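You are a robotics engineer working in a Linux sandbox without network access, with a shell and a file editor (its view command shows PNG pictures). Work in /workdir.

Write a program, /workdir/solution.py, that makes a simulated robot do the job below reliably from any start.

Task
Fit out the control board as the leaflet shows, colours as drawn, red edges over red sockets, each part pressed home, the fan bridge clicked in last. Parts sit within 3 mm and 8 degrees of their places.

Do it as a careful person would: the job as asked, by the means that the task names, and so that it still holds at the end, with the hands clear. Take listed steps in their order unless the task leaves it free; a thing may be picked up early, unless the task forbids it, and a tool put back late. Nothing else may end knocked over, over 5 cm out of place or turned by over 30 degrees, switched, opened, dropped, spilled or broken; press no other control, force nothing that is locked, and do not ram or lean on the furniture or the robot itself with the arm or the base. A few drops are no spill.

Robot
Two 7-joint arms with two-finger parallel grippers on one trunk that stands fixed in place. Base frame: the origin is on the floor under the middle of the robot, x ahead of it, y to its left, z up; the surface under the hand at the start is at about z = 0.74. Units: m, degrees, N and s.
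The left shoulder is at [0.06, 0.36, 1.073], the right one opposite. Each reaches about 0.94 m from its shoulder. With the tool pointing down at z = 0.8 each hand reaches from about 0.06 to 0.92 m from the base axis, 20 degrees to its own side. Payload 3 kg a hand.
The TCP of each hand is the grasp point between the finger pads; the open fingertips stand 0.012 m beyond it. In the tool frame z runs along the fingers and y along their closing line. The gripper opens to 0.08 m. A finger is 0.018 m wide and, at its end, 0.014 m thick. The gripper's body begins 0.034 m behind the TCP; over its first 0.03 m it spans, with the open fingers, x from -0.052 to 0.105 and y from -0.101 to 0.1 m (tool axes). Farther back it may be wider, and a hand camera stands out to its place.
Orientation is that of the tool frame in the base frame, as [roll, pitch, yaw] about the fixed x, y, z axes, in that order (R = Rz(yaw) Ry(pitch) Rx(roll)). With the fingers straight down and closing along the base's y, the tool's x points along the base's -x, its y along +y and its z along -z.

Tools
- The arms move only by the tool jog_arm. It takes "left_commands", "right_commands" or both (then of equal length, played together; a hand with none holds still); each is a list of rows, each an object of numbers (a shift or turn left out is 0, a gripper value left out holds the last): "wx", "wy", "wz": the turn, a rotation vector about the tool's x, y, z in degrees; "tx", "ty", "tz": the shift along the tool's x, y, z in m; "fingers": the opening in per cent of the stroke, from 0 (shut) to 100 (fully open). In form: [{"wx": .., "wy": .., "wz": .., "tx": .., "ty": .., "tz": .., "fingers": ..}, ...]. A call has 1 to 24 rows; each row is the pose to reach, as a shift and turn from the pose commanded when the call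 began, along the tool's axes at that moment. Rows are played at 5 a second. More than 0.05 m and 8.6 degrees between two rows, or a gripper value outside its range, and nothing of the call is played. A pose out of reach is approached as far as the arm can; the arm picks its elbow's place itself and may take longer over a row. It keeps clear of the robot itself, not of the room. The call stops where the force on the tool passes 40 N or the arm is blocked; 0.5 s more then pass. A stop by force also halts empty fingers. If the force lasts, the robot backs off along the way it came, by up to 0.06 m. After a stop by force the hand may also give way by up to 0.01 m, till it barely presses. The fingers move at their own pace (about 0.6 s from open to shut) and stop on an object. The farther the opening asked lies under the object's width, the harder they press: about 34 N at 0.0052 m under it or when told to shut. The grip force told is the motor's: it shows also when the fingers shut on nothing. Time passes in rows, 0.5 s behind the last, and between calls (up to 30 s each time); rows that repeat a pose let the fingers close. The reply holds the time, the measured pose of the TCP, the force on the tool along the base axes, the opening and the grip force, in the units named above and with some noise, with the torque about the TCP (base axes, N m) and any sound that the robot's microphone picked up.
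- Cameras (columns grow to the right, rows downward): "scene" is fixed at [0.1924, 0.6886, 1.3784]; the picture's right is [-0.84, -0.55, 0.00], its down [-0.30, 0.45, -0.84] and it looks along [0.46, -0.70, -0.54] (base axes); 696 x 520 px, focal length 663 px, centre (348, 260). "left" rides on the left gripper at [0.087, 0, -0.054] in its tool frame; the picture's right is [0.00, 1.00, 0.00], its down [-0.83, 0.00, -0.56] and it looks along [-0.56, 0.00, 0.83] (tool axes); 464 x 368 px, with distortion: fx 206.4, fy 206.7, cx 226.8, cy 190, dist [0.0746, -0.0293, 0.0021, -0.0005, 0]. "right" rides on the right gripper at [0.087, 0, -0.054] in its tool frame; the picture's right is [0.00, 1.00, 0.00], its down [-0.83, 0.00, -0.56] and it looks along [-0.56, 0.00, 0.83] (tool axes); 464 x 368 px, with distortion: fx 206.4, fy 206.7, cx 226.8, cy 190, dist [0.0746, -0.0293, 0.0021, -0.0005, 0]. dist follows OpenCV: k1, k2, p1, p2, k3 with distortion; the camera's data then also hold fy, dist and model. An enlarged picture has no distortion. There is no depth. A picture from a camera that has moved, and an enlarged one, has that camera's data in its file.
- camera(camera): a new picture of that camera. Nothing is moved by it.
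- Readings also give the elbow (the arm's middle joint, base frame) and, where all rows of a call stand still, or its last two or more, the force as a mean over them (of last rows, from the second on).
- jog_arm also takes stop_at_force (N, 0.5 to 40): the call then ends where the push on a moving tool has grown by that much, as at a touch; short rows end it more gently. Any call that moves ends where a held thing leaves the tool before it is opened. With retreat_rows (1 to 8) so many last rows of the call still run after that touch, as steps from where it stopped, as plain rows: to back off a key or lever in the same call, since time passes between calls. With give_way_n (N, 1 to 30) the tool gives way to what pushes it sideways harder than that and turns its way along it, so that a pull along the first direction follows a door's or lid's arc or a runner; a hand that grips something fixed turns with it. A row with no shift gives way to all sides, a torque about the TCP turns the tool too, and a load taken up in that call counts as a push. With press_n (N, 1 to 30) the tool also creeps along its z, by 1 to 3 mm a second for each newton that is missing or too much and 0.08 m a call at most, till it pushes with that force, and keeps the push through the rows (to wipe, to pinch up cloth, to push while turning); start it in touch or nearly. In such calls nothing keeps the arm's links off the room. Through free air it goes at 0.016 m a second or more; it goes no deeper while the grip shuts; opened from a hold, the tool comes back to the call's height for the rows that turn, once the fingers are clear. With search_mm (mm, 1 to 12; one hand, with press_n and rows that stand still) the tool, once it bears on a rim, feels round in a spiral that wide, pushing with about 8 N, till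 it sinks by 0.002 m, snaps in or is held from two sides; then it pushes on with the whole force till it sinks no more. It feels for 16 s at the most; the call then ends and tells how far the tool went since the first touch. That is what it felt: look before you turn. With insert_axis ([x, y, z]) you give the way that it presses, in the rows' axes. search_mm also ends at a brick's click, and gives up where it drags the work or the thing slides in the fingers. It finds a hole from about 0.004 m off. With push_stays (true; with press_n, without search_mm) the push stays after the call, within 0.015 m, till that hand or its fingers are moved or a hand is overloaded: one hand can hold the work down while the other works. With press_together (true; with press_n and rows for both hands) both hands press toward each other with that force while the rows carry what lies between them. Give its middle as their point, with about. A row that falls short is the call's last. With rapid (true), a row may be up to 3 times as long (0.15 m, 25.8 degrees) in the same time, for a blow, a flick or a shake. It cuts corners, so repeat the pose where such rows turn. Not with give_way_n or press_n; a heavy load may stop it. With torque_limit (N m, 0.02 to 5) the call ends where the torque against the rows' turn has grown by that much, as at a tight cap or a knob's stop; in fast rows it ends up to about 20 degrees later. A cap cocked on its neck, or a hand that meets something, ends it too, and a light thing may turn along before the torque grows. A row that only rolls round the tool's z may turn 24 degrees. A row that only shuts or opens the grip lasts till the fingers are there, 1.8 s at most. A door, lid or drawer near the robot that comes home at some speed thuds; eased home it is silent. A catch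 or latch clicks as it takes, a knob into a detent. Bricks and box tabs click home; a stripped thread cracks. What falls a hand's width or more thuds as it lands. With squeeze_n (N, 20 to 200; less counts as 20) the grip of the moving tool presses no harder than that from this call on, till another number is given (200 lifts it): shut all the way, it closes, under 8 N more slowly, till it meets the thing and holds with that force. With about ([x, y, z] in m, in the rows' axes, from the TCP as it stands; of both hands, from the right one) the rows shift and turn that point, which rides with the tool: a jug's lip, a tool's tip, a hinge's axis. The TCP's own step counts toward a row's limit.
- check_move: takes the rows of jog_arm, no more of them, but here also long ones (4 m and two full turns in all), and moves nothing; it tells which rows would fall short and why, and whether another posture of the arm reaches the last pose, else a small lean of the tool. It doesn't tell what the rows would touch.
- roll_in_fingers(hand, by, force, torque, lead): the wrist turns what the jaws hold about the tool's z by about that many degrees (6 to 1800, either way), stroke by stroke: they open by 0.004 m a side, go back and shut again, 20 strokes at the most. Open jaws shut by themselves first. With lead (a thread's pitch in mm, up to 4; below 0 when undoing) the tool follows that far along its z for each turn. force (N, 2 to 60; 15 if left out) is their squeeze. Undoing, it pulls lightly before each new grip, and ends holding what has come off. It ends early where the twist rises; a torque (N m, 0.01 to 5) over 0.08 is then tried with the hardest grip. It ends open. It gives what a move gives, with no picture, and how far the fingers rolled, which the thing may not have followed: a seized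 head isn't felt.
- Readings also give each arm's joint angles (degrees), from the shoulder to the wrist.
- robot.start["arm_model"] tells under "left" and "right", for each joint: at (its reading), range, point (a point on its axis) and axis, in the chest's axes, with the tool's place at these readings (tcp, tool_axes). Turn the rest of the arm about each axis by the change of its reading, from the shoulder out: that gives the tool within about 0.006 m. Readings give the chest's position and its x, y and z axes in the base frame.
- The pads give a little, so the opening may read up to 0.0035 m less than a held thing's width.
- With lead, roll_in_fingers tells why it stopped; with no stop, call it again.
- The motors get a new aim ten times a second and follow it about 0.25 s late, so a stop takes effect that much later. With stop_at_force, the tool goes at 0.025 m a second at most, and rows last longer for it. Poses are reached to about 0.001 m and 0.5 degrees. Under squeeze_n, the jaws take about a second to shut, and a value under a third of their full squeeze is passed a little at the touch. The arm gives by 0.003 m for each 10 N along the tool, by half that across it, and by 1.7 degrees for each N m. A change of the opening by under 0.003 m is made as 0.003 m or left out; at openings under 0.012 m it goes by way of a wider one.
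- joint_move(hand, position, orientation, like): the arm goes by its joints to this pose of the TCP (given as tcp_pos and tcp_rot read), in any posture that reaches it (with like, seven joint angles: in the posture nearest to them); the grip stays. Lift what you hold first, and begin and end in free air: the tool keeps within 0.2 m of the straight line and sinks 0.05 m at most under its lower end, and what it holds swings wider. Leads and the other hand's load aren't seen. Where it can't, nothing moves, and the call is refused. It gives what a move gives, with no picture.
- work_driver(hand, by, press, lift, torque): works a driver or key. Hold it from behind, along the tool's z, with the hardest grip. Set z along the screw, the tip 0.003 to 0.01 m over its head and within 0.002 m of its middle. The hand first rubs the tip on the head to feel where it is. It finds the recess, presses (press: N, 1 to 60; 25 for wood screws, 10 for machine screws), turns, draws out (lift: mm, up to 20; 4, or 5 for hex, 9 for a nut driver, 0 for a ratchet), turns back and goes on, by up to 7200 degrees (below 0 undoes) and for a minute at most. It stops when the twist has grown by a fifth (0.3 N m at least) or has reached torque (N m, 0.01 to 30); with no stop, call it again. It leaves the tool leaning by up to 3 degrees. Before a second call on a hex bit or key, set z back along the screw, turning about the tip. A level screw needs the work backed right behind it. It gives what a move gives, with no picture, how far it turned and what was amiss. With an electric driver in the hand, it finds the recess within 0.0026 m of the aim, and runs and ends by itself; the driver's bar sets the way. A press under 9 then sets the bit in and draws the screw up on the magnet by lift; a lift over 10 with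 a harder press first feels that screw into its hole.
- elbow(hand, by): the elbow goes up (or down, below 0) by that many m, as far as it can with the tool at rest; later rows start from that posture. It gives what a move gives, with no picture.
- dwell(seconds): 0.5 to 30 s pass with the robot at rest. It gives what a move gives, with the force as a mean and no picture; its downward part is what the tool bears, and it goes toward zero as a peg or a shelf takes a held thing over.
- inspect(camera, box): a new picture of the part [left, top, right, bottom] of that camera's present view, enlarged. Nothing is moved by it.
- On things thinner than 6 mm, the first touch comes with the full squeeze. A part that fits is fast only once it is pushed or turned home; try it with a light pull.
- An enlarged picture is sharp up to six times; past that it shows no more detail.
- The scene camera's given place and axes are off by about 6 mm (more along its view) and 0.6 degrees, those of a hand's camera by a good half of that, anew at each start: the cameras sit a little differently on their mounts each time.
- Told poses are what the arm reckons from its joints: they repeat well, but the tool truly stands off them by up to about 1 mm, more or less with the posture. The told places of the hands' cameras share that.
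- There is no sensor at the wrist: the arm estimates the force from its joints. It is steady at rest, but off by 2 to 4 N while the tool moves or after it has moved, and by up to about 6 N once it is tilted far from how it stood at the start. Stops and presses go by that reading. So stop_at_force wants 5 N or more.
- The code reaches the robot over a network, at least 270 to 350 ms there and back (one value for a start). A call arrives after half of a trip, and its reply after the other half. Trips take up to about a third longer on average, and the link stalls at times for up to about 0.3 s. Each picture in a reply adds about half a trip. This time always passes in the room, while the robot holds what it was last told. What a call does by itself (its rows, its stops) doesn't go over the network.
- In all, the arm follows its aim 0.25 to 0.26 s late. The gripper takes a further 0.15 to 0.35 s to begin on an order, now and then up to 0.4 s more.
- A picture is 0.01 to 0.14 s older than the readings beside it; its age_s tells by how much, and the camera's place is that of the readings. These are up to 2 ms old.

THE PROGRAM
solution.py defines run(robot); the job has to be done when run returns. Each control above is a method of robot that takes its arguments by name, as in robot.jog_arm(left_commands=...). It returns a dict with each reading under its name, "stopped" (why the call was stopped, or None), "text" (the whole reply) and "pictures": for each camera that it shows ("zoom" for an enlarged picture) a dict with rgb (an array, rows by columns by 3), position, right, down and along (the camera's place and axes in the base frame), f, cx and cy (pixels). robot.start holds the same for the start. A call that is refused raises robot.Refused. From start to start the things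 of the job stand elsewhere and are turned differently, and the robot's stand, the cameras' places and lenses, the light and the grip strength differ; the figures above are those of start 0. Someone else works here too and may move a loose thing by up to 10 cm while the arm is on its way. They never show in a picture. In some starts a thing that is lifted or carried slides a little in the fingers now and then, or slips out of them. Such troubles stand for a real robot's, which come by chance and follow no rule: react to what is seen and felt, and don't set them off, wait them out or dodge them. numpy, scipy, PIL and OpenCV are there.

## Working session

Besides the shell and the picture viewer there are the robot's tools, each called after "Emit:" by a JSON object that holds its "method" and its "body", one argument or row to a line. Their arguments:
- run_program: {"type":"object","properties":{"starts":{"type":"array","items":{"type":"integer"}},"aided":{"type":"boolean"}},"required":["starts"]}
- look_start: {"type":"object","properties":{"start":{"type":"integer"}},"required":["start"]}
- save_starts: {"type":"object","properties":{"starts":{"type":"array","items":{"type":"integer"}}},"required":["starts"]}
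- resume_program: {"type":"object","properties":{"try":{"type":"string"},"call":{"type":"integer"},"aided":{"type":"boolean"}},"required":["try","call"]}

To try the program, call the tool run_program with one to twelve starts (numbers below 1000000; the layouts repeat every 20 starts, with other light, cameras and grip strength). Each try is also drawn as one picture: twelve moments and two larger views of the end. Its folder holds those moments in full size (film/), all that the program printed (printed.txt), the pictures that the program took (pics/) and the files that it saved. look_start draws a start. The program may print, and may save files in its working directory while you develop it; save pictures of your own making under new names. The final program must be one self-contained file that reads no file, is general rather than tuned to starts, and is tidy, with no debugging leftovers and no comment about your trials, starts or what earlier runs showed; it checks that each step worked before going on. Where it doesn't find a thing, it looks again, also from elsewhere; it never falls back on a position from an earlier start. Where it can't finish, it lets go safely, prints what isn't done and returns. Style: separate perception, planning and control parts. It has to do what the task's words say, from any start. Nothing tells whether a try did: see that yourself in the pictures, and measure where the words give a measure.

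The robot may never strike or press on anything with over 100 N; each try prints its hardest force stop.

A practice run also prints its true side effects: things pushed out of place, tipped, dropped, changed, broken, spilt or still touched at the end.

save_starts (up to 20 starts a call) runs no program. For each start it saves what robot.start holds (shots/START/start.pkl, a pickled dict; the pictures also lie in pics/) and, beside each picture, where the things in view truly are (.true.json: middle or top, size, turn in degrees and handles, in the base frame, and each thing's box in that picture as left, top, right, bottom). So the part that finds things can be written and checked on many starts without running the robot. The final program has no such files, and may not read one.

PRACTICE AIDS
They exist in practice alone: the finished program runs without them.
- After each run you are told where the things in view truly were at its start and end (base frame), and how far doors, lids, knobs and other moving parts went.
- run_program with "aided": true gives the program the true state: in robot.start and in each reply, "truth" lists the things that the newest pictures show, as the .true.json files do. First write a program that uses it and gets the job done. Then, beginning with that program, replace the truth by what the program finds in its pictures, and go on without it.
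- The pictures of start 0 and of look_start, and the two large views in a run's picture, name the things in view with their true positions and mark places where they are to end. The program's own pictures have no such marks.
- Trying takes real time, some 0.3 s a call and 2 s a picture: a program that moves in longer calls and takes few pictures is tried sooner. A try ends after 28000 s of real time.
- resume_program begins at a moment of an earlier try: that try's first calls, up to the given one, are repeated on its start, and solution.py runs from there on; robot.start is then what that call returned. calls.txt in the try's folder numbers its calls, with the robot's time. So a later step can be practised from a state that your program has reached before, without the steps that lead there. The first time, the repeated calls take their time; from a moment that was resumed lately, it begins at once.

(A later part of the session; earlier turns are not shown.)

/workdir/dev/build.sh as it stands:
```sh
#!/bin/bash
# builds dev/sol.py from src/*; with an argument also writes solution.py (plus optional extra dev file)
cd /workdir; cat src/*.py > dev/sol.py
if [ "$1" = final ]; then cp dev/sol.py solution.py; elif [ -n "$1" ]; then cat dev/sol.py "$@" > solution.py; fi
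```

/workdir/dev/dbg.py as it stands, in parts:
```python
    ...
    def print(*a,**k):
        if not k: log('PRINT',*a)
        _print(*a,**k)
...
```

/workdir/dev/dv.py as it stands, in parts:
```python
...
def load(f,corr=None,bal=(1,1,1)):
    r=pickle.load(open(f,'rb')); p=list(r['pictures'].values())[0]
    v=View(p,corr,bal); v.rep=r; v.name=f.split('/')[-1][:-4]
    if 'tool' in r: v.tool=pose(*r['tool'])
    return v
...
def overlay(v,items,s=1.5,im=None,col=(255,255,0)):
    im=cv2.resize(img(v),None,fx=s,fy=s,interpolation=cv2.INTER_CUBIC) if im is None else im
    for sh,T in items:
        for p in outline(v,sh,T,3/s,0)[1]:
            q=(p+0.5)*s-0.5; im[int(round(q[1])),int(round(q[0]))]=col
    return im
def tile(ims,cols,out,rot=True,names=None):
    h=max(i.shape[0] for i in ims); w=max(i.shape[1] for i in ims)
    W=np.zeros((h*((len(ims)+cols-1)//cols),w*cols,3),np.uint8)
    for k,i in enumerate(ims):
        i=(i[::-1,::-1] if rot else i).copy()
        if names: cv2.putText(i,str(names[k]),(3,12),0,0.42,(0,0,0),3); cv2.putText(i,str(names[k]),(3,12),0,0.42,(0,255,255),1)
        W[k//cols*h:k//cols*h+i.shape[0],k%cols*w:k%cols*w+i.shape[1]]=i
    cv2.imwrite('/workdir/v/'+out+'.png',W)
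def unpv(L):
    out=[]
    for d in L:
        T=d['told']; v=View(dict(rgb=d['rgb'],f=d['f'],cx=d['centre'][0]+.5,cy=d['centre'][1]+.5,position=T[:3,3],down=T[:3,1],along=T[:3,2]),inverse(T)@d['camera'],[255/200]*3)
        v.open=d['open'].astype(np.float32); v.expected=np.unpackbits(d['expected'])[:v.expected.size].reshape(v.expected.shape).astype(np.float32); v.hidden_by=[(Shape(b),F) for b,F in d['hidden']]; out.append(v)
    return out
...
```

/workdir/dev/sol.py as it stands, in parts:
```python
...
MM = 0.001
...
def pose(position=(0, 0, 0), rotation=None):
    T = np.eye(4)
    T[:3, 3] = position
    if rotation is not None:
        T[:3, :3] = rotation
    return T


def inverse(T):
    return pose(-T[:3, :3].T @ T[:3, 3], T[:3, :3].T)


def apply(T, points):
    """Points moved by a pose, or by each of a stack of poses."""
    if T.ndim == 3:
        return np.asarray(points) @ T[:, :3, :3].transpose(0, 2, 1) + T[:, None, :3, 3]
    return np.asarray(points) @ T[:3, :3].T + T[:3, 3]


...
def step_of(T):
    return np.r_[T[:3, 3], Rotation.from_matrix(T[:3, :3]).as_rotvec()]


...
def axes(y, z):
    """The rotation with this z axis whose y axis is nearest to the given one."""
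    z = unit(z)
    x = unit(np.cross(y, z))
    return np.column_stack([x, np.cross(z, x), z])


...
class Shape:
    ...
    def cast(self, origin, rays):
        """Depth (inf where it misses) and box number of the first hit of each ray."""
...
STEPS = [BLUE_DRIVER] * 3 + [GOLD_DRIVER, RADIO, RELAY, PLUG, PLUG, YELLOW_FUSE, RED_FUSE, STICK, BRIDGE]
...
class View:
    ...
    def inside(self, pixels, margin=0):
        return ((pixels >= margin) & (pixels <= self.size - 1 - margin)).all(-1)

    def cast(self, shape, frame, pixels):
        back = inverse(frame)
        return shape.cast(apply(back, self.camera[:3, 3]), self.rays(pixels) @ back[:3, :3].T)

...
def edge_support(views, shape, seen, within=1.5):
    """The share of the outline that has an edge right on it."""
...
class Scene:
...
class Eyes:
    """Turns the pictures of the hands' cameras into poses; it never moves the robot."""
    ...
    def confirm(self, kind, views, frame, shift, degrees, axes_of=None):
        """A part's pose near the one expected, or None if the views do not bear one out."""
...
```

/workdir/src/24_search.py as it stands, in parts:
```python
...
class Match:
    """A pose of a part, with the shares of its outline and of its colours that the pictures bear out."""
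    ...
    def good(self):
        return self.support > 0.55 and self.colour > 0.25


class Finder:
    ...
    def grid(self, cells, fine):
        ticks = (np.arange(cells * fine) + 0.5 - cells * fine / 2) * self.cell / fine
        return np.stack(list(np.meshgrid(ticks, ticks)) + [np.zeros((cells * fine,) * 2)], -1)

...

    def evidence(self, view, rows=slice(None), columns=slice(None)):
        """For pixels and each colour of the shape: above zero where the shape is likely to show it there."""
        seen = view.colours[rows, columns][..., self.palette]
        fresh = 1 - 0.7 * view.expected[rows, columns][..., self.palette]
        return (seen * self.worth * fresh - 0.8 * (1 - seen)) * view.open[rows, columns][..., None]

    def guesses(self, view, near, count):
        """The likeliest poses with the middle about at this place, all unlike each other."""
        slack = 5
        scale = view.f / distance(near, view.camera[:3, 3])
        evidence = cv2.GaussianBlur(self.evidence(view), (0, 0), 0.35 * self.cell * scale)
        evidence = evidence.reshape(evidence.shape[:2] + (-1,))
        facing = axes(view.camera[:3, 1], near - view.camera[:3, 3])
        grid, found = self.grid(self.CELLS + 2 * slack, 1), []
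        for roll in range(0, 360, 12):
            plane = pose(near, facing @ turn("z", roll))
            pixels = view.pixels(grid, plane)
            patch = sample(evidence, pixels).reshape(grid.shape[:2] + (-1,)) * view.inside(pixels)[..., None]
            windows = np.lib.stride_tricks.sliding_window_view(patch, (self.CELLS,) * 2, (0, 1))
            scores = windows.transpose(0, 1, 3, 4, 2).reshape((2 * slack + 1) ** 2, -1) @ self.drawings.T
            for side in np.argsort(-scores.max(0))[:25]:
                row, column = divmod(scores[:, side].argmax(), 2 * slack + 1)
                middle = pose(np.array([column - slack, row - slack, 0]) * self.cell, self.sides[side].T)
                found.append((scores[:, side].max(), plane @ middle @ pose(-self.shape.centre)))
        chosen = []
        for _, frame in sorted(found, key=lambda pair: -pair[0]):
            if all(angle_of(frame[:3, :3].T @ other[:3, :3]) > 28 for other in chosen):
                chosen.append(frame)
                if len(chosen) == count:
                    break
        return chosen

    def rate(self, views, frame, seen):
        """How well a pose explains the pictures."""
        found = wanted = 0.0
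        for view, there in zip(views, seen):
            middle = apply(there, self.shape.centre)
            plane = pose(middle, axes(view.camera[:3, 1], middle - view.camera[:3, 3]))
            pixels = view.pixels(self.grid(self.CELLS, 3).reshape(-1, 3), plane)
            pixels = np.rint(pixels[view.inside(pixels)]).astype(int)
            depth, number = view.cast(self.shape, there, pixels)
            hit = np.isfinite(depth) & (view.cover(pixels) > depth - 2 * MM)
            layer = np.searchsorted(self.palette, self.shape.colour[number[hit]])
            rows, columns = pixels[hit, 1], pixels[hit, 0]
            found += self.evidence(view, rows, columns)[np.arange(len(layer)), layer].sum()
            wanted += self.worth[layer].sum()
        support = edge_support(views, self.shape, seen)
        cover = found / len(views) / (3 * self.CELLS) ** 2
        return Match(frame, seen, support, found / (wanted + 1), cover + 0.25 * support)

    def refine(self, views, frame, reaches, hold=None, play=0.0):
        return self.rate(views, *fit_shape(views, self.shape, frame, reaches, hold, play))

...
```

```bash
cd /workdir && cut -c1-260 runs/011_start0/log.txt
```

```text
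  30.5 calib left [ 0.5 -2.4  2. ] [ 0.  -0.4  0.2]
  51.7 calib right [2.4 2.1 0.4] [-0.3 -0.2  0.2]
  55.1   board o001_board [-2.   9.5  0.4] [-0.   0.  -0.1] s0.80
  55.1 sockets [0, 1, 3, 2, 4, 5, 6, 7, 9, 8, 10, 11] [684.48 -51.33 740.  ]
  55.1 SURVEY 0
  87.7   identify o002_id fan bridge [ 808. -376.  763.] tilt 0
  95.3   identify o003_id None None None
 102.1   identify o004_id firmware stick [ 578. -320.  766.] tilt 0
 109.4   identify o005_id red fuse [ 630. -265.  756.] tilt 1
 116.8   identify o006_id yellow fuse [ 570. -217.  756.] tilt 1
 124.0   identify o007_id radio module [ 673. -394.  750.] tilt 0
 132.6   identify o008_id None None None
 144.7   identify o009_id relay [710. 124. 763.] tilt 0
 152.0   identify o010_id terminal plug [538. -43. 747.] tilt 90
 160.2   identify o011_id terminal plug [711. 243. 752.] tilt 90
 166.8   identify o012_id blue stepper driver [589.  22. 749.] tilt 107
 175.0   identify o013_id blue stepper driver [509. 161. 749.] tilt 106
 183.4   identify o014_id gold stepper driver [811. 307. 749.] tilt 106
 183.4 surveyed; missing ['blue stepper driver'] holders 2 leaflet [-37. 110.   0.]
 183.4 PICK blue stepper driver left w23.0 lean1 own105 m0.18 at [5.3 0.  3.8] close [ 0. -1.  0.]
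 193.7   confirm blue stepper driver OK o015_conf s0.94 c0.74 [-0.4  0.1  0.8] [-0.2 -0.2 -0.1]
 198.7   closed left 0.0224 34.2 [0.8, -1.3, 0.7]
 201.6   confirm blue stepper driver OK o016_conf s0.86 c0.56 [ 0.1 -0.4 -0.1] [ 0.   0.5 -0. ]
 201.6 PASS left top w12.8 tip6.4 close[1. 0. 0.] m1.00 z0.88
 212.5   confirm blue stepper driver OK o017_conf s0.61 c0.27 [-2.4  1.1 -0. ] [ 0.4 -0.4  0.3]
 217.8   closed right 0.0112 34.2 [1.2, -1.2, -0.8]
 224.5   confirm blue stepper driver OK o018_conf s0.79 c0.45 [-0.5 -0.3 -0.9] [ 1.  -0.3  0.1]
 224.5 SEAT right 0
 224.5    swing right False 156 [  23.   53.    7.   70.   -6.   58. -149.] None
 224.5    swing right False 154 [  23.   37.    9.   81.   -5.   62. -148.] None
 228.2    swing right False 157 [  23.   53.    7.   70.   -6.   58. -149.] None
 228.2 PRINT trouble: no free way for the right hand
 228.2 SEAT right 0
 228.2    swing right False 157 [  23.   53.    7.   70.   -6.   58. -149.] None
 228.2    swing right False 156 [  23.   37.    9.   81.   -5.   62. -148.] None
 230.8    swing right False 158 [  23.   53.    7.   70.   -6.   58. -149.] None
 230.8 PRINT trouble: no free way for the right hand
 230.8 SEAT right 0
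 230.8    swing right False 158 [  23.   53.    7.   70.   -6.   58. -149.] None
 240.8   confirm blue stepper driver OK o019_conf s0.84 c0.52 [-0.   0.   0.1] [-0.1  0.6 -0.4]
 240.8   board o020_board [-0.4 -0.7 -0. ] [ 0.1  0.1 -0. ] s0.73
 245.8    touch [-0.5  1.   5.6] [0.  0.1 0.2] [-1.1, -2.2, 0.9] 0.0112
 248.4    press [-0.5  1.5  4.2] [0.4 0.2 0.2] [-11.6, -8.1, 28.1] 0.0112
 257.0    play right {'press_n': 28, 'insert_axis': [0.00042584228957960233, 0.002388029065258289, 0.9999970579808048], 'search_mm': 3} |  | ['heard: snap']
 257.0    search [-0.6  0.7 -0.4] [1.7 2.  0. ] [-2.6, -0.4, 3.5] 0.0112
 261.1   confirm blue stepper driver OK o021_conf s0.69 c0.73 [-0.2  0.4  0.4] [-0.4  0.4 -0.4]
 261.1 PICK blue stepper driver right w24.6 lean8 own99 m-1.03 at [10.9  0.2  4.8] close [-0.15 -0.09 -0.99]
 269.5   confirm blue stepper driver FAIL o022_conf s0.03 c-0.77 [0. 0. 0.] [0. 0. 0.]
 271.2 PRINT trouble: the blue stepper driver is no longer where it was
 271.2 SURVEY 1
 307.9   identify o023_id blue stepper driver [577. -70. 749.] tilt 107
 316.1   identify o024_id blue stepper driver [ 736. -171.  752.] tilt 59
 316.1 surveyed; missing [] holders 2 leaflet [-38. 110.   0.]
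 316.1 PRINT trouble: no blue stepper driver was within reach
 316.1 PICK blue stepper driver right w23.0 lean17 own90 m-0.10 at [14.   0.  -2.8] close [0. 1. 0.]
 326.2   confirm blue stepper driver OK o025_conf s0.87 c0.75 [-0.9  0.1 -0.2] [-0.4  0.2  0.4]
 331.3   closed right 0.0221 34.1 [0.8, -0.8, 0.7]
 334.2   confirm blue stepper driver OK o026_conf s0.79 c0.82 [ 0.3  0.4 -0.1] [-0.   0.4 -0.3]
 334.2 PASS right top w12.8 tip9.4 close[0. 1. 0.] m0.88 z0.87
 348.6   confirm blue stepper driver OK o027_conf s0.91 c0.37 [ 1.4 -0.7 -0.8] [ 0.  -0.   0.2]
 353.7   closed left 0.012 33.7 [1.7, 0.2, 0.3]
 361.0   confirm blue stepper driver OK o028_conf s0.94 c0.72 [-0.1  0.2 -1. ] [0.  0.9 0.1]
 361.0 SEAT left 1
 365.3   confirm blue stepper driver OK o029_conf s0.95 c0.67 [-0.5  0.   0.4] [ 0.1 -0.4  0.1]
 365.3   board o030_board [-0.2  1.   0.5] [0.1 0.1 0.3] s0.89
 369.8    touch [-0.2  1.1  5.4] [0.2 0.1 0.1] [-0.2, -0.5, 2.0] 0.012
 372.3    press [0.9 1.2 2.5] [ 0.6 -0.1 -0.1] [-12.1, 5.8, 28.2] 0.012
 376.8   confirm blue stepper driver FAIL o031_conf s0.17 c-0.56 [0. 0. 0.] [0. 0. 0.]
 376.8 PICK blue stepper driver right w25.9 lean16 own75 m-1.94 at [13.6  0.3  8.6] close [-0.26 -0.06  0.96]
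 388.3   confirm blue stepper driver OK o032_conf s0.90 c0.48 [-0.1  2.3  0.2] [0.  0.3 0.2]
 393.2   closed right 0.0224 34.2 [-3.0, -1.0, 5.3]
 396.0   confirm blue stepper driver FAIL o033_conf s0.23 c0.01 [0. 0. 0.] [0. 0. 0.]
 396.0 PRINT trouble: the blue stepper driver does not show between the fingers
 396.0 PUT right
 418.4   identify o034_id blue stepper driver [535.  96. 749.] tilt 106
 418.4 PICK blue stepper driver left w23.0 lean16 own90 m0.04 at [ 6.5  0.  -2.8] close [ 0. -1.  0.]
 424.1   confirm blue stepper driver OK o035_conf s0.84 c0.59 [-0.5 -0.5  0.3] [ 0.  -0.3 -0. ]
 429.1   closed left 0.0224 33.9 [1.0, -0.1, 0.4]
 432.1   confirm blue stepper driver OK o036_conf s0.81 c0.44 [ 0.2 -0.1 -0.2] [0.4 0.5 0. ]
 432.1 PASS left top w12.8 tip10.9 close[-1.  0.  0.] m0.77 z0.87
 446.4   confirm blue stepper driver FAIL o037_conf s0.25 c0.16 [0. 0. 0.] [ 0.  0. -0.]
 448.3   confirm blue stepper driver FAIL o038_conf s0.96 c0.04 [0. 0. 0.] [ 0. -0.  0.]
 448.3 PRINT trouble: the blue stepper driver does not show between the fingers
 448.3 PASS left top w12.8 tip10.9 close[-1.  0.  0.] m0.77 z0.87
 462.5   confirm blue stepper driver OK o039_conf s0.66 c0.27 [ 0.2  0.1 -0.3] [-0.7 -0.2 -0.3]
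 467.7   closed right 0.0109 33.7 [2.1, -0.8, -1.8]
 474.4   confirm blue stepper driver OK o040_conf s0.70 c0.49 [-0.7  0.5 -0.7] [ 0.4 -0.1  0.1]
 474.4 SEAT right 3
 482.5   confirm blue stepper driver FAIL o041_conf s0.65 c0.15 [0. 0. 0.] [-0. -0.  0.]
 482.5 PRINT trouble: the blue stepper driver does not show between the fingers
 482.5 SEAT right 3
 486.8   confirm blue stepper driver FAIL o042_conf s0.64 c0.15 [0. 0. 0.] [-0.  0. -0.]
 486.8 PRINT trouble: the blue stepper driver does not show between the fingers
 486.8 SEAT right 3
 490.3   confirm blue stepper driver FAIL o043_conf s0.68 c0.13 [0. 0. 0.] [ 0. -0. -0.]
 490.3 PRINT trouble: the blue stepper driver does not show between the fingers
 494.9 END real 281
```

```bash
cd /workdir && cut -c1-260 runs/011_start4/log.txt | tail -n +18
```

```text
 169.2   identify o014_id blue stepper driver [316.  93. 750.] tilt 107
 169.2 surveyed; missing [] holders 2 leaflet [ 53. 131.   0.]
 169.2 PICK blue stepper driver right w23.0 lean2 own105 m0.13 at [5.3 0.  3.8] close [ 0. -1.  0.]
 182.3   confirm blue stepper driver OK o015_conf s0.92 c0.77 [-1.2 -0.5 -0.4] [-0.4  0.   0. ]
 187.5   closed right 0.0224 29.0 [-2.8, 0.3, -0.5]
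 190.3   confirm blue stepper driver OK o016_conf s0.79 c0.46 [0.  0.5 1.4] [-0.1  0.1 -0.1]
 190.3 PASS right top w12.8 tip6.4 close[1. 0. 0.] m1.00 z0.87
 203.8   confirm blue stepper driver FAIL o017_conf s0.10 c0.01 [0. 0. 0.] [-0. -0. -0.]
 205.5   confirm blue stepper driver FAIL o018_conf s0.81 c0.00 [0. 0. 0.] [-0.  0.  0.]
 205.5 PRINT trouble: the blue stepper driver does not show between the fingers
 205.5 PASS right top w12.8 tip6.4 close[1. 0. 0.] m1.00 z0.87
 220.7   confirm blue stepper driver FAIL o019_conf s0.03 c0.02 [0. 0. 0.] [-0.  0.  0.]
 222.4   confirm blue stepper driver FAIL o020_conf s0.81 c0.00 [0. 0. 0.] [-0.  0. -0.]
 222.4 PRINT trouble: the blue stepper driver does not show between the fingers
 222.4 PASS right top w12.8 tip6.4 close[1. 0. 0.] m1.00 z0.87
 237.7   confirm blue stepper driver FAIL o021_conf s0.04 c-0.01 [0. 0. 0.] [-0.  0. -0.]
 239.4   confirm blue stepper driver FAIL o022_conf s0.80 c0.01 [0. 0. 0.] [ 0. -0. -0.]
 239.4 PRINT trouble: the blue stepper driver does not show between the fingers
 239.4 PASS right top w12.8 tip6.4 close[1. 0. 0.] m1.00 z0.87
 254.6   confirm blue stepper driver OK o023_conf s0.67 c0.25 [ 1.7  0.3 -2.2] [0.6 0.7 0.3]
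 259.6   closed left 0.0112 29.5 [1.3, -3.0, -1.9]
 266.2   confirm blue stepper driver OK o024_conf s0.85 c0.45 [-0.6 -0.3  0.1] [ 0.1 -0.1 -0.1]
 266.2 SEAT left 0
 272.7   confirm blue stepper driver OK o025_conf s0.74 c0.51 [0.1 0.7 0.4] [ 0.4 -0.3  0.4]
 272.7   board o026_board [1.5 1.  0.1] [0.1 0.  0.2] s0.70
 277.4    touch [-0.5  0.6  4.8] [ 0.2 -0.1  0.2] [1.1, 0.5, -0.8] 0.0112
 279.8    play left {'press_n': 28, 'insert_axis': [0.004088665249740661, 0.004831964740527685, 0.9999799672633173]} |  | ['heard: snap']
 279.8    press [-0.3  0.9 -0. ] [0.3 0.3 0.2] [-7.5, 9.9, 29.7] 0.0112
 284.0   confirm blue stepper driver OK o027_conf s0.60 c0.68 [0.  0.5 0.4] [-0.7  0.3  0.2]
 284.0 PICK blue stepper driver left w23.0 lean16 own90 m-0.01 at [ 6.5  0.  -2.8] close [ 0. -1.  0.]
 290.2   confirm blue stepper driver OK o028_conf s0.96 c0.69 [-0.6 -0.8  0.1] [ 0.3 -1.4  0.7]
 295.3   closed left 0.0224 28.7 [0.5, 1.1, -0.7]
 298.1   confirm blue stepper driver OK o029_conf s0.94 c0.64 [ 0.8 -0.4 -0.1] [0.7 1.  0.4]
 298.1 PASS left top w12.8 tip10.9 close[ 0. -1.  0.] m0.77 z0.87
 309.2   confirm blue stepper driver OK o030_conf s0.69 c0.70 [-0.4  1.6 -1.8] [-0.2 -0.7 -0.4]
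 314.2   closed right 0.0122 29.1 [-1.5, 0.8, -0.8]
 320.9   confirm blue stepper driver FAIL o031_conf s0.23 c0.47 [0. 0. 0.] [-0.  0.  0.]
 320.9 SEAT right 1
 327.6   confirm blue stepper driver OK o032_conf s0.64 c0.66 [0.2 0.2 0.7] [ 0.9 -0.3 -0.1]
 327.6   board o033_board [0.2 1.3 0.2] [ 0.1 -0.1  0.2] s0.87
 333.0    touch [-0.4  1.1  5.2] [ 0.1 -0.1 -0. ] [-3.6, 0.5, 3.1] 0.012
 335.4    press [-0.8  0.5  3.9] [0.4 0.  0. ] [-13.9, -4.3, 28.0] 0.0122
 342.9    search [ 0.3 -0.9  3.1] [0.9 1.3 0.4] [-4.4, 1.5, 0.7] 0.0122
 346.6   confirm blue stepper driver OK o034_conf s0.66 c0.83 [ 0.8 -0.6  4.1] [5.9 2.9 0.6]
 346.6 PICK blue stepper driver right w23.0 lean13 own120 m0.05 at [7.9 0.  0.9] close [ 0. -1.  0.]
 351.9   confirm blue stepper driver OK o035_conf s0.67 c0.58 [-1.  -0.7  0.5] [ 0.  -0.1 -0.3]
 356.8   closed right 0.0224 29.0 [-2.6, 0.6, -0.5]
 359.7   confirm blue stepper driver OK o036_conf s0.82 c0.60 [0.8 1.  0.3] [-0.6  0.2 -0.1]
 359.7 PASS right top w12.8 tip6.4 close[-1.  0.  0.] m1.00 z0.88
 369.1   confirm blue stepper driver FAIL o037_conf s0.39 c0.23 [0. 0. 0.] [ 0. -0.  0.]
 370.8   confirm blue stepper driver FAIL o038_conf s0.76 c0.01 [0. 0. 0.] [-0. -0. -0.]
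 370.8 PRINT trouble: the blue stepper driver does not show between the fingers
 370.8 PASS right top w12.8 tip6.4 close[-1.  0.  0.] m1.00 z0.88
 380.6   confirm blue stepper driver FAIL o039_conf s0.22 c0.14 [0. 0. 0.] [-0. -0. -0.]
 382.3   confirm blue stepper driver FAIL o040_conf s0.75 c0.00 [0. 0. 0.] [ 0. -0. -0.]
 382.3 PRINT trouble: the blue stepper driver does not show between the fingers
 382.3 PASS right top w12.8 tip6.4 close[-1.  0.  0.] m1.00 z0.88
 392.0   confirm blue stepper driver OK o041_conf s0.64 c0.26 [ 0.6 -0.6  0.1] [-0.   1.2 -0.1]
 397.0   closed left 0.0112 28.9 [2.0, -2.8, -1.1]
 403.9   confirm blue stepper driver OK o042_conf s0.60 c0.27 [-0.1  0.2  0.1] [-0.  -0.4  0.1]
 403.9 SEAT left 3
 409.5   confirm blue stepper driver FAIL o043_conf s0.21 c0.16 [0. 0. 0.] [ 0.  0. -0.]
 409.5 PRINT trouble: the blue stepper driver does not show between the fingers
 409.5 SEAT left 3
 413.0   confirm blue stepper driver FAIL o044_conf s0.23 c0.17 [0. 0. 0.] [ 0.  0. -0.]
 413.0 PRINT trouble: the blue stepper driver does not show between the fingers
 413.0 SEAT left 3
 416.5   confirm blue stepper driver FAIL o045_conf s0.23 c0.16 [0. 0. 0.] [ 0. -0. -0.]
 416.5 PRINT trouble: the blue stepper driver does not show between the fingers
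 420.8 END real 260
```

```bash
cd /workdir && cat dev/tile.py; cd runs/011_start0 && python ../../dev/tile.py /workdir/v/a.png 3 0.9 o016_conf.jpg o017_conf.jpg o018_conf.jpg o019_conf.jpg o020_board.jpg o021_conf.jpg o027_conf.jpg o029_conf.jpg o030_board.jpg
```

```text
import sys,cv2,numpy as np
# tile.py out cols scale [rot] files...
out,cols,sc=sys.argv[1],int(sys.argv[2]),float(sys.argv[3]); fs=sys.argv[4:]
rot=False
if fs[0]=='rot': rot=True; fs=fs[1:]
ims=[cv2.imread(f) for f in fs]
if rot: ims=[i[::-1,::-1] for i in ims]
ims=[cv2.resize(i,None,fx=sc,fy=sc,interpolation=cv2.INTER_CUBIC if sc>=1 else cv2.INTER_AREA) for i in ims]
h=max(i.shape[0] for i in ims); w=max(i.shape[1] for i in ims)
W=np.zeros((h*((len(ims)+cols-1)//cols),w*cols,3),np.uint8)
for k,i in enumerate(ims):
    i=i.copy(); cv2.putText(i,fs[k].split('/')[-1][:-4],(3,12),0,0.4,(255,255,0),1)
    W[k//cols*h:k//cols*h+i.shape[0],k%cols*w:k%cols*w+i.shape[1]]=i
cv2.imwrite(out,W)
```

View /workdir/v/a.png

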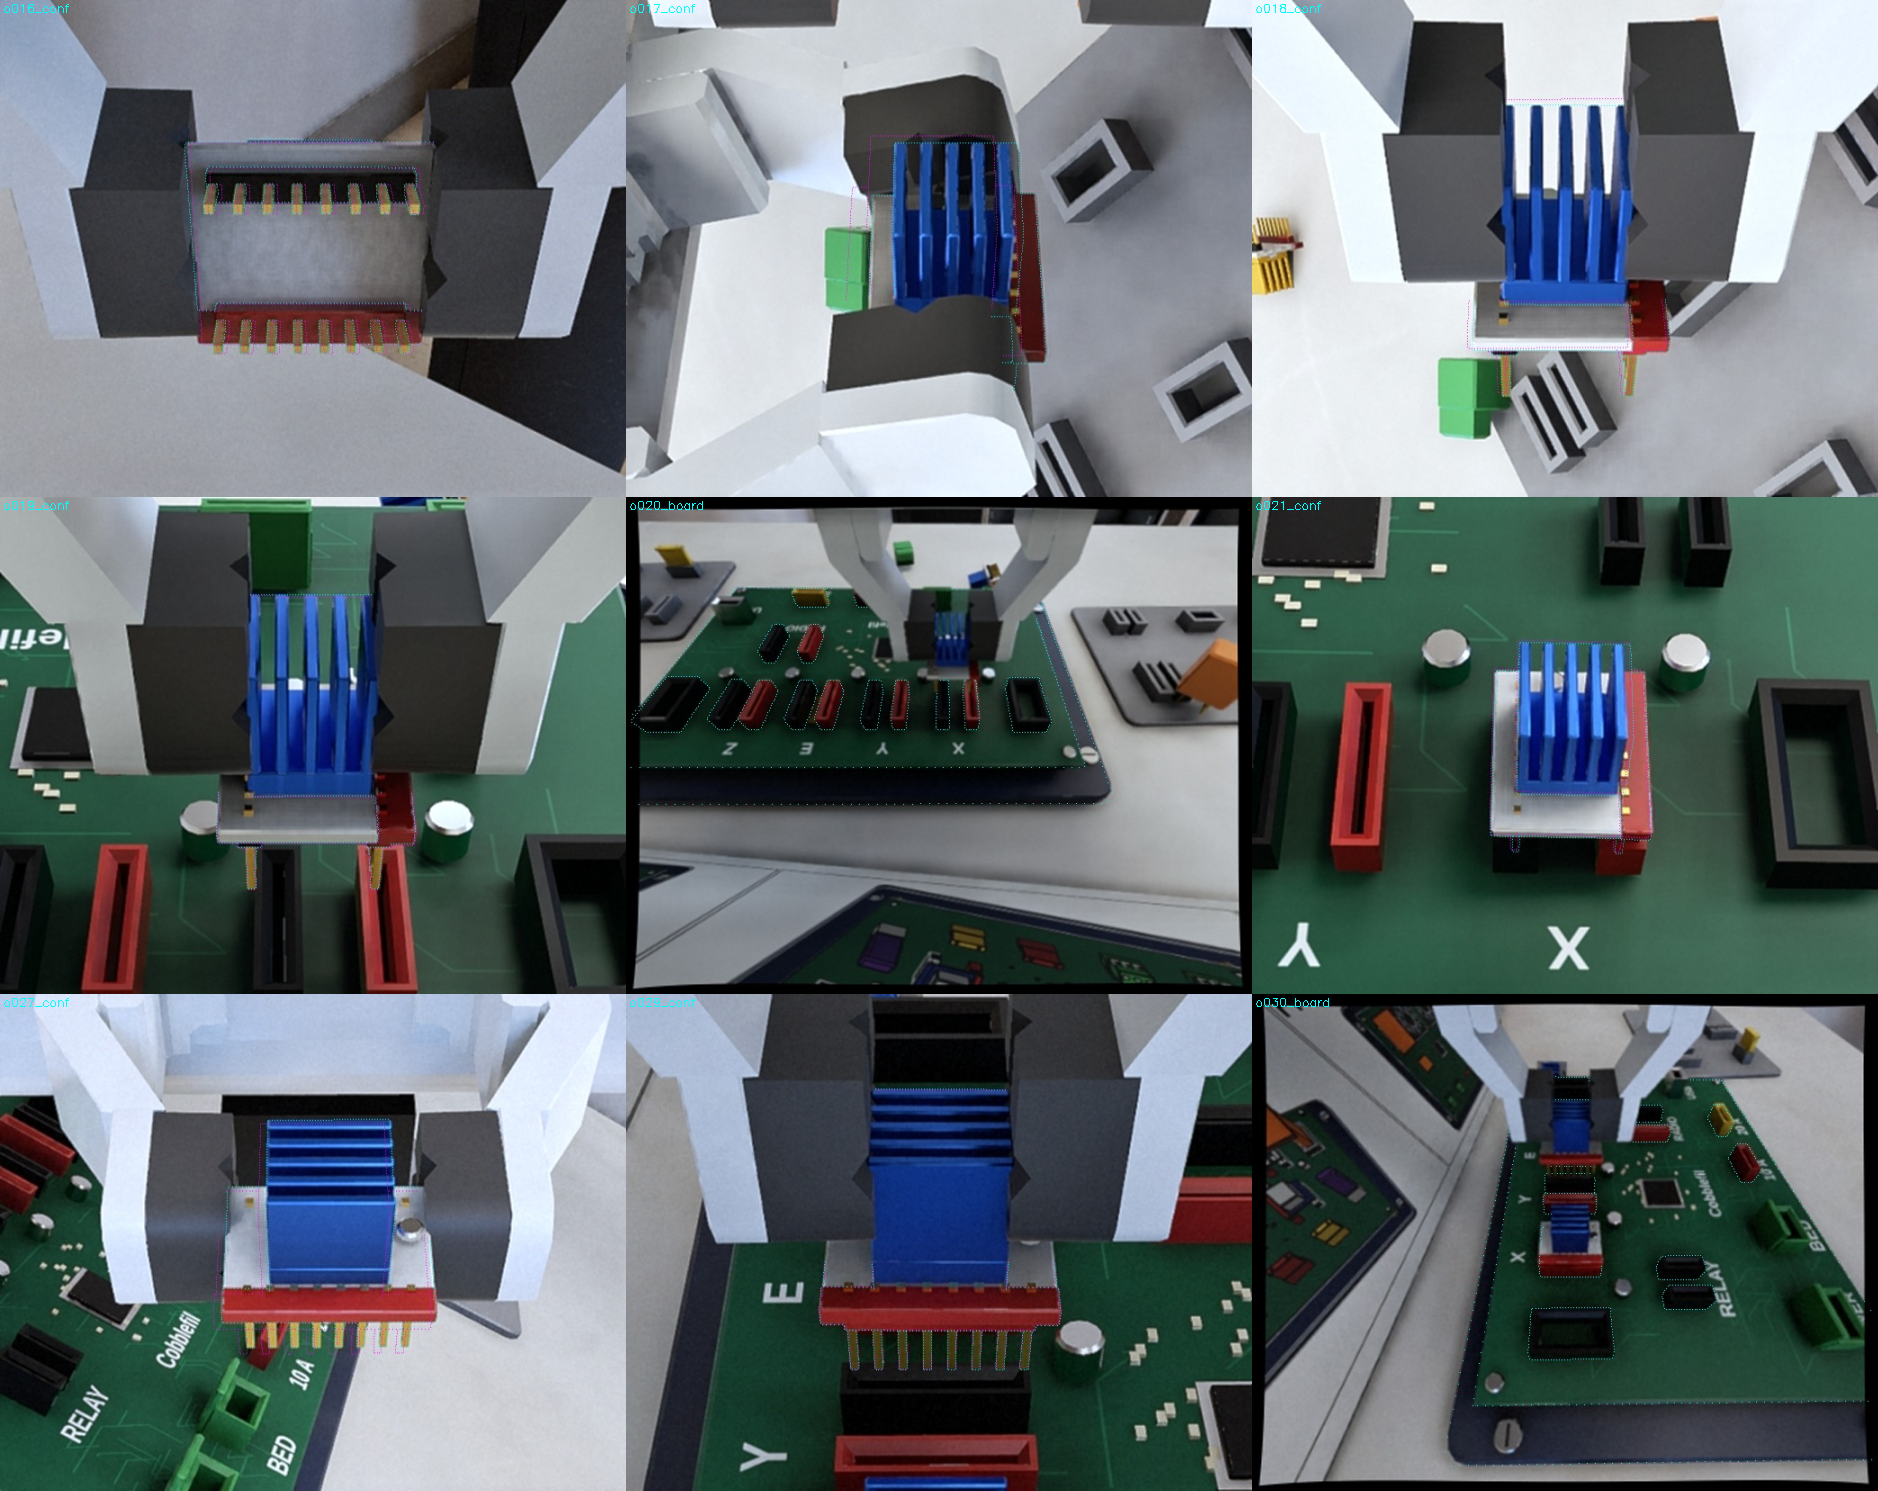

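```bash
cd /workdir/runs/011_start0 && python ../../dev/tile.py /workdir/v/a.png 3 0.9 o031_conf.jpg o032_conf.jpg o033_conf.jpg o037_conf.jpg o038_conf.jpg o041_conf.jpg ../011_start4/o017_conf.jpg ../011_start4/o034_conf.jpg ../011_start4/o043_conf.jpg; grep -n "" calls.txt | sed -n 150,185p | cut -c1-220
```

```text
150:150 295.6 s camera
151:151 298.8 s joint_move
152:152 299.2 s camera
153:153 304.7 s joint_move
154:154 305.0 s inspect
155:155 307.9 s joint_move
156:156 308.2 s inspect
157:157 312.3 s joint_move
158:158 312.7 s inspect
159:159 316.1 s joint_move
160:160 316.5 s inspect
161:161 324.6 s joint_move
162:162 326.2 s jog_arm
163:163 326.5 s inspect
164:164 328.0 s jog_arm
165:165 329.7 s jog_arm
166:166 331.3 s jog_arm
167:167 332.8 s jog_arm
168:168 334.2 s jog_arm
169:169 334.6 s inspect
170:170 341.0 s joint_move
171:171 342.5 s joint_move
172:172 344.3 s jog_arm
173:173 347.6 s joint_move
174:174 348.6 s jog_arm
175:175 349.0 s inspect
176:176 350.4 s jog_arm
177:177 352.1 s jog_arm
178:178 353.7 s jog_arm
179:179 355.3 s jog_arm
180:180 357.1 s jog_arm
181:181 361.0 s joint_move
182:182 361.3 s inspect
183:183 363.7 s joint_move
184:184 365.3 s jog_arm
185:185 365.6 s inspect
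```

View /workdir/v/a.png

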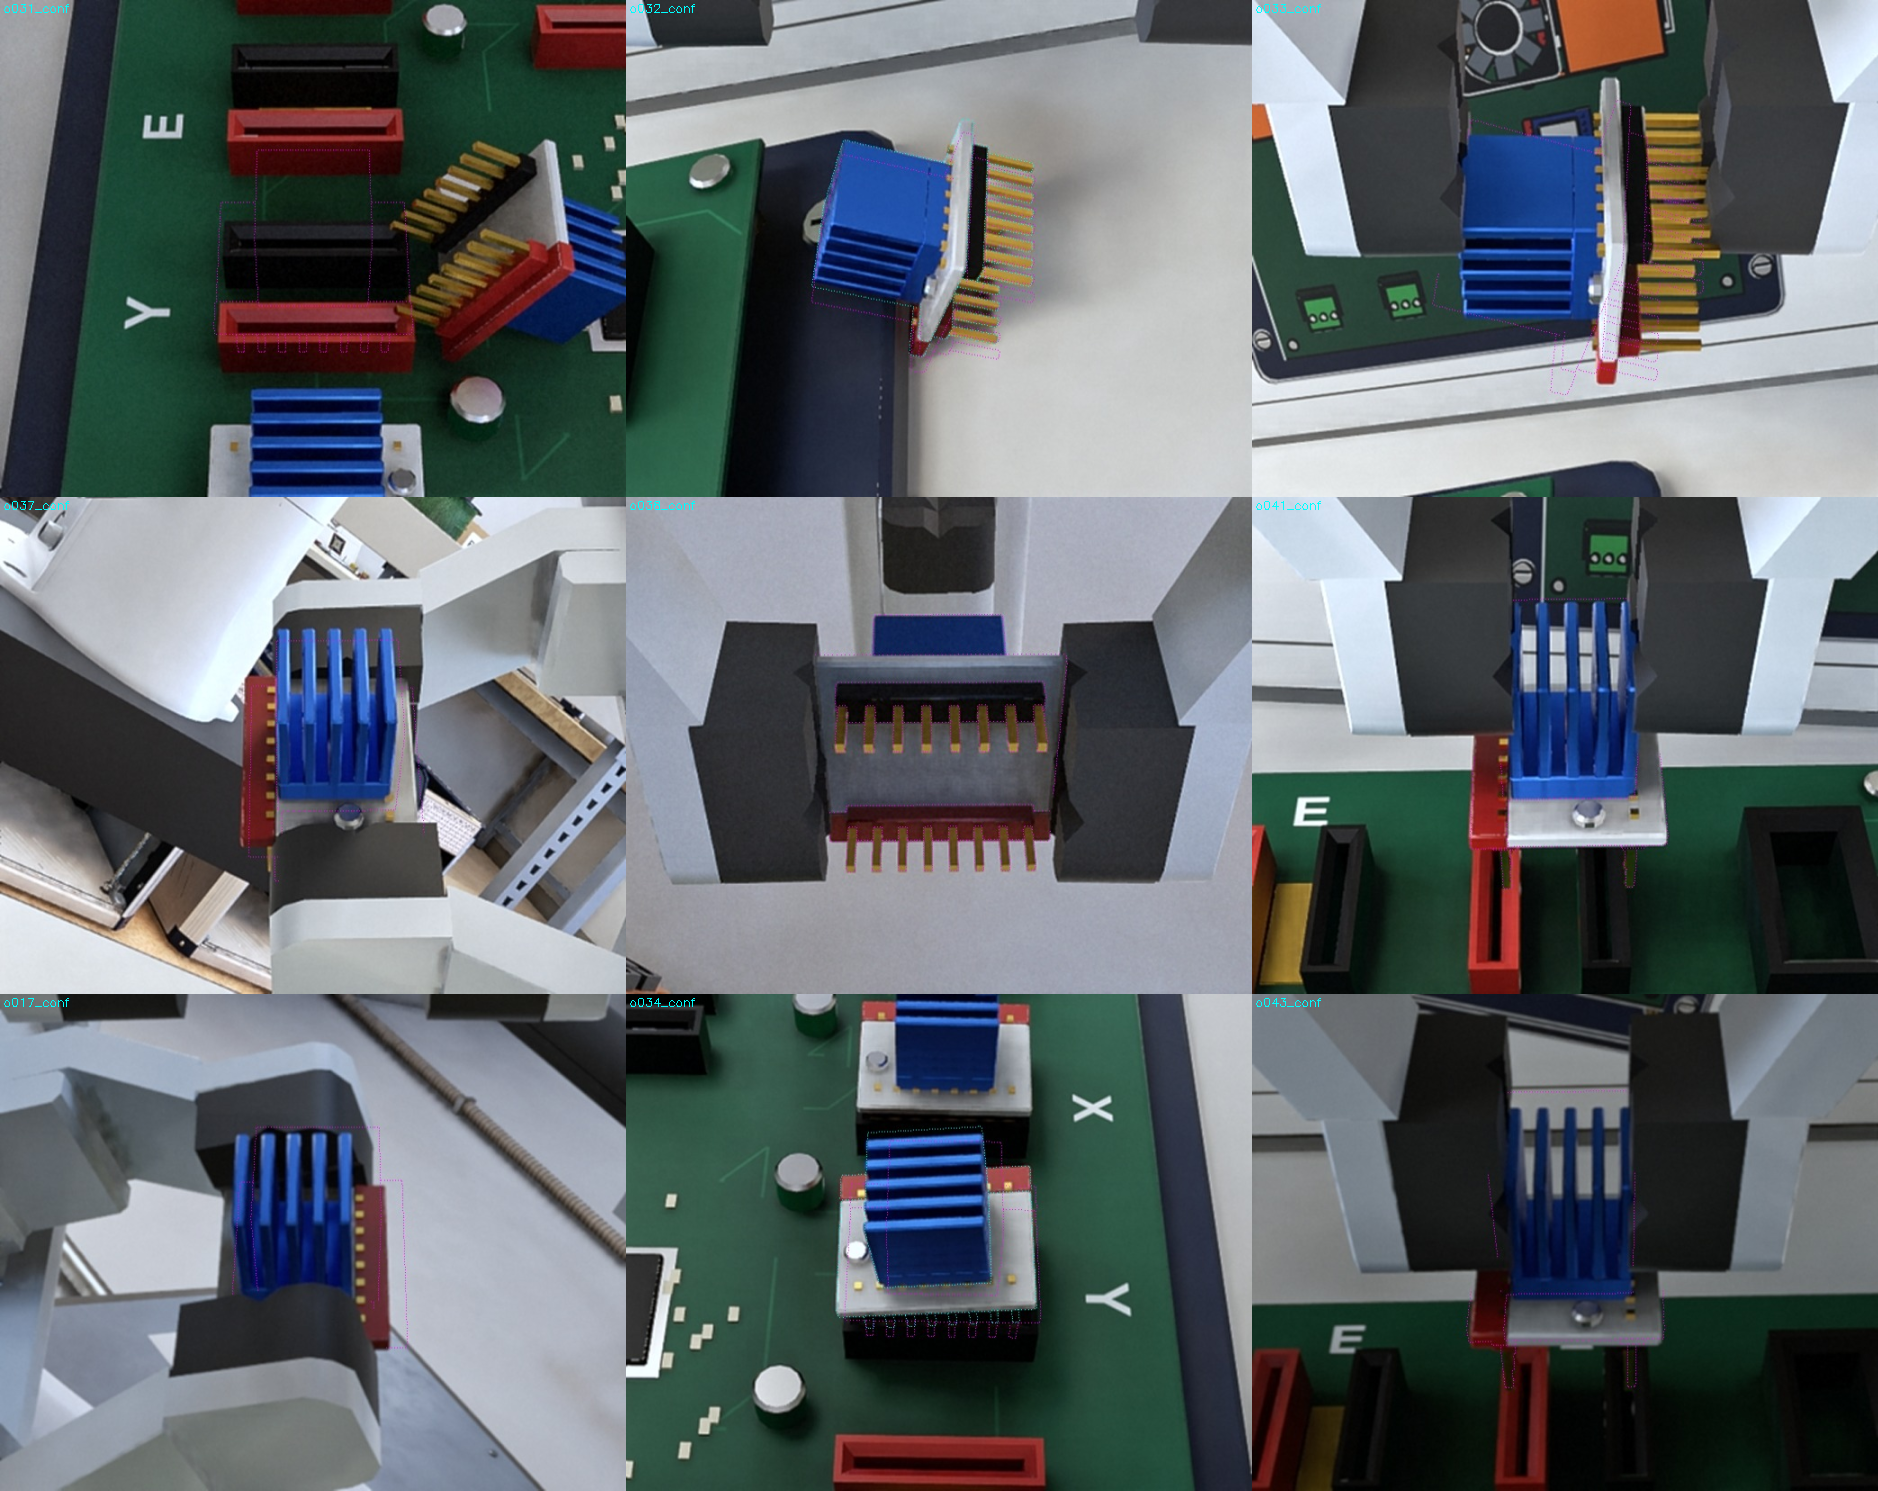

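```bash
cd /workdir && python - <<'E'
p='src/24_search.py'; s=open(p).read()
old=s[s.index("    def evidence(self"):s.index("    def guesses(self")]
new='''    def evidence(self, view, rows=slice(None), columns=slice(None), discount=0.7):
        """For pixels and each colour of the shape: above zero where the shape is likely to show it there."""
        seen = view.colours[rows, columns][..., self.palette]
        fresh = 1 - discount * view.expected[rows, columns][..., self.palette]
        return seen * self.worth * fresh - 0.8 * (1 - seen)

'''
s=s.replace(old,new)
s=s.replace("cv2.GaussianBlur(self.evidence(view), (0, 0)","cv2.GaussianBlur(self.evidence(view) * view.open[..., None], (0, 0)")
old=s[s.index("        found = wanted = 0.0\n"):s.index("    def refine(self")]
new='''        found = agreed = wanted = 0.0
        for view, there in zip(views, seen):
            middle = apply(there, self.shape.centre)
            plane = pose(middle, axes(view.camera[:3, 1], middle - view.camera[:3, 3]))
            pixels = view.pixels(self.grid(self.CELLS, 3).reshape(-1, 3), plane)
            pixels = np.rint(pixels[view.inside(pixels)]).astype(int)
            depth, number = view.cast(self.shape, there, pixels)
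            hit = np.isfinite(depth) & (view.cover(pixels) > depth - 2 * MM)
            layer = np.searchsorted(self.palette, self.shape.colour[number[hit]])
            rows, columns = pixels[hit, 1], pixels[hit, 0]
            found += self.evidence(view, rows, columns)[np.arange(len(layer)), layer].sum()
            agreed += view.colours[rows, columns, self.shape.colour[number[hit]]] @ self.worth[layer]
            wanted += self.worth[layer].sum()
        support = edge_support(views, self.shape, seen)
        cover = found / len(views) / (3 * self.CELLS) ** 2
        return Match(frame, seen, support, agreed / (wanted + 1), cover + 0.25 * support)

'''
s=s.replace(old,new).replace(", discount=0.7","").replace("1 - discount *","1 - 0.7 *")
s=s.replace("self.colour > 0.25","self.colour > 0.6")
open(p,'w').write(s)
E
dev/build.sh; cat > dev/t16.py <<'E'
from dv import *
K={k.name:k for k in STEPS}
e=Eyes(None,Scene()); ims=[];nm=[]
for f in sys.argv[1:]:
    V,name,frame,a,k=pickle.load(open(f,'rb')); V=unpv(V); kind=K[name]
    ms=[]; F=e.finders[kind]; old=F.refine
    def rf(*a,**k):
        m=old(*a,**k); ms.append(m); return m
    F.refine=rf; t=time.time(); r=e.confirm(kind,V,frame,*a,**k); F.refine=old
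    m=r or max(ms,key=lambda m:m.score); s=step_of(inverse(frame)@m.frame)
    print(f[-28:],'OK  ' if r else 'FAIL','s%.2f c%.2f'%(m.support,m.colour),s[:3]*1000,np.degrees(s[3:]),'%.2fs'%(time.time()-t))
    ims.append(overlay(V[0],[(kind.shape,m.seen[0])],1.0)); nm.append(f[-21:-9])
tile(ims[:20],4,'a',names=nm)
E
cd dev; python t16.py ../runs/011_start*/o*conf.pkl
```

```text
uns/011_start0/o017_conf.pkl OK   s0.61 c0.79 [-2.42  1.06 -0.05] [ 0.41 -0.4   0.32] 0.07s
uns/011_start0/o021_conf.pkl OK   s0.68 c0.85 [-0.24  0.45  0.38] [-0.44  0.44 -0.41] 0.04s
uns/011_start0/o022_conf.pkl FAIL s0.04 c0.07 [ 0.06 -0.25  0.08] [0.08 0.25 0.04] 0.06s
uns/011_start0/o031_conf.pkl FAIL s0.19 c0.23 [ 0.09 -0.17 -0.04] [1.58 0.63 1.52] 0.04s
uns/011_start0/o033_conf.pkl FAIL s0.36 c0.79 [ 1.96 -0.78  0.55] [ 4.28 -2.1  -1.41] 0.06s
uns/011_start0/o037_conf.pkl OK   s0.69 c0.84 [-0.74  0.21  1.64] [-0.36 -0.24 -0.59] 0.06s
uns/011_start0/o038_conf.pkl OK   s0.96 c0.91 [-0.02 -0.01 -0.12] [ 0.06 -0.17  0.01] 0.07s
uns/011_start0/o039_conf.pkl OK   s0.67 c0.83 [ 0.2   0.06 -0.33] [-0.69 -0.21 -0.35] 0.06s
uns/011_start0/o040_conf.pkl OK   s0.70 c0.77 [-0.66  0.51 -0.75] [ 0.34 -0.08  0.11] 0.06s
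uns/011_start0/o041_conf.pkl OK   s0.70 c0.79 [-0.07 -0.14 -0.06] [-0.53  0.1  -0.27] 0.06s
uns/011_start0/o042_conf.pkl OK   s0.68 c0.79 [-0.02 -0.03  0.41] [ 2.06 -0.58 -0.45] 0.06s
uns/011_start0/o043_conf.pkl OK   s0.70 c0.80 [-0.06  0.03  0.27] [ 1.66 -0.27 -0.28] 0.06s
uns/011_start4/o017_conf.pkl OK   s0.67 c0.88 [ 1.81 -0.38 -1.42] [0.74 0.75 0.39] 0.06s
uns/011_start4/o018_conf.pkl OK   s0.77 c0.79 [ 0.03 -0.01 -0.36] [0.15 0.23 0.06] 0.06s
uns/011_start4/o019_conf.pkl OK   s0.62 c0.86 [ 1.65  0.16 -2.34] [0.62 0.46 0.37] 0.06s
uns/011_start4/o020_conf.pkl OK   s0.76 c0.79 [ 0.04 -0.01 -0.37] [0.19 0.26 0.07] 0.06s
uns/011_start4/o021_conf.pkl OK   s0.68 c0.87 [ 1.99  0.53 -2.2 ] [0.68 0.67 0.31] 0.06s
uns/011_start4/o022_conf.pkl OK   s0.76 c0.79 [ 0.04 -0.02 -0.39] [0.19 0.28 0.12] 0.06s
uns/011_start4/o023_conf.pkl OK   s0.67 c0.88 [ 1.66  0.32 -2.2 ] [0.6  0.69 0.32] 0.06s
uns/011_start4/o027_conf.pkl OK   s0.60 c0.82 [0.01 0.47 0.44] [-0.7   0.31  0.25] 0.04s
uns/011_start4/o030_conf.pkl OK   s0.69 c0.84 [-0.38  1.62 -1.81] [-0.21 -0.72 -0.36] 0.06s
uns/011_start4/o031_conf.pkl FAIL s0.50 c0.85 [-0.55 -0.28 -0.58] [-0.08 -4.21  0.05] 0.06s
uns/011_start4/o032_conf.pkl OK   s0.64 c0.95 [0.2  0.23 0.73] [ 0.86 -0.24 -0.09] 0.06s
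uns/011_start4/o034_conf.pkl OK   s0.65 c0.91 [ 0.77 -0.57  4.1 ] [5.86 2.88 0.57] 0.04s
uns/011_start4/o035_conf.pkl OK   s0.68 c0.78 [-0.96 -0.67  0.53] [ 0.04 -0.12 -0.27] 0.05s
uns/011_start4/o037_conf.pkl OK   s0.63 c0.81 [-0.12 -0.57 -0.52] [-0.12  1.14  0.04] 0.06s
uns/011_start4/o038_conf.pkl OK   s0.82 c0.80 [-0.03 -0.04 -0.35] [0.19 0.33 0.1 ] 0.07s
uns/011_start4/o039_conf.pkl OK   s0.64 c0.83 [ 0.67 -0.61  0.24] [ 0.01  1.09 -0.11] 0.06s
uns/011_start4/o040_conf.pkl OK   s0.82 c0.79 [-0.05 -0.08 -0.78] [ 0.53 -0.08 -0.  ] 0.07s
uns/011_start4/o041_conf.pkl OK   s0.64 c0.83 [ 0.57 -0.59  0.11] [-0.04  1.15 -0.09] 0.06s
uns/011_start4/o042_conf.pkl OK   s0.61 c0.77 [-0.11  0.2   0.05] [-0.2  -0.37  0.09] 0.06s
uns/011_start4/o043_conf.pkl OK   s0.57 c0.74 [-0.14  1.05 -1.26] [2.27 0.46 0.16] 0.06s
uns/011_start4/o044_conf.pkl OK   s0.61 c0.73 [-0.04  1.11 -1.32] [ 2.15  0.19 -0.33] 0.06s
uns/011_start4/o045_conf.pkl OK   s0.64 c0.73 [-0.1   1.07 -1.32] [ 1.98  0.44 -0.08] 0.06s
```

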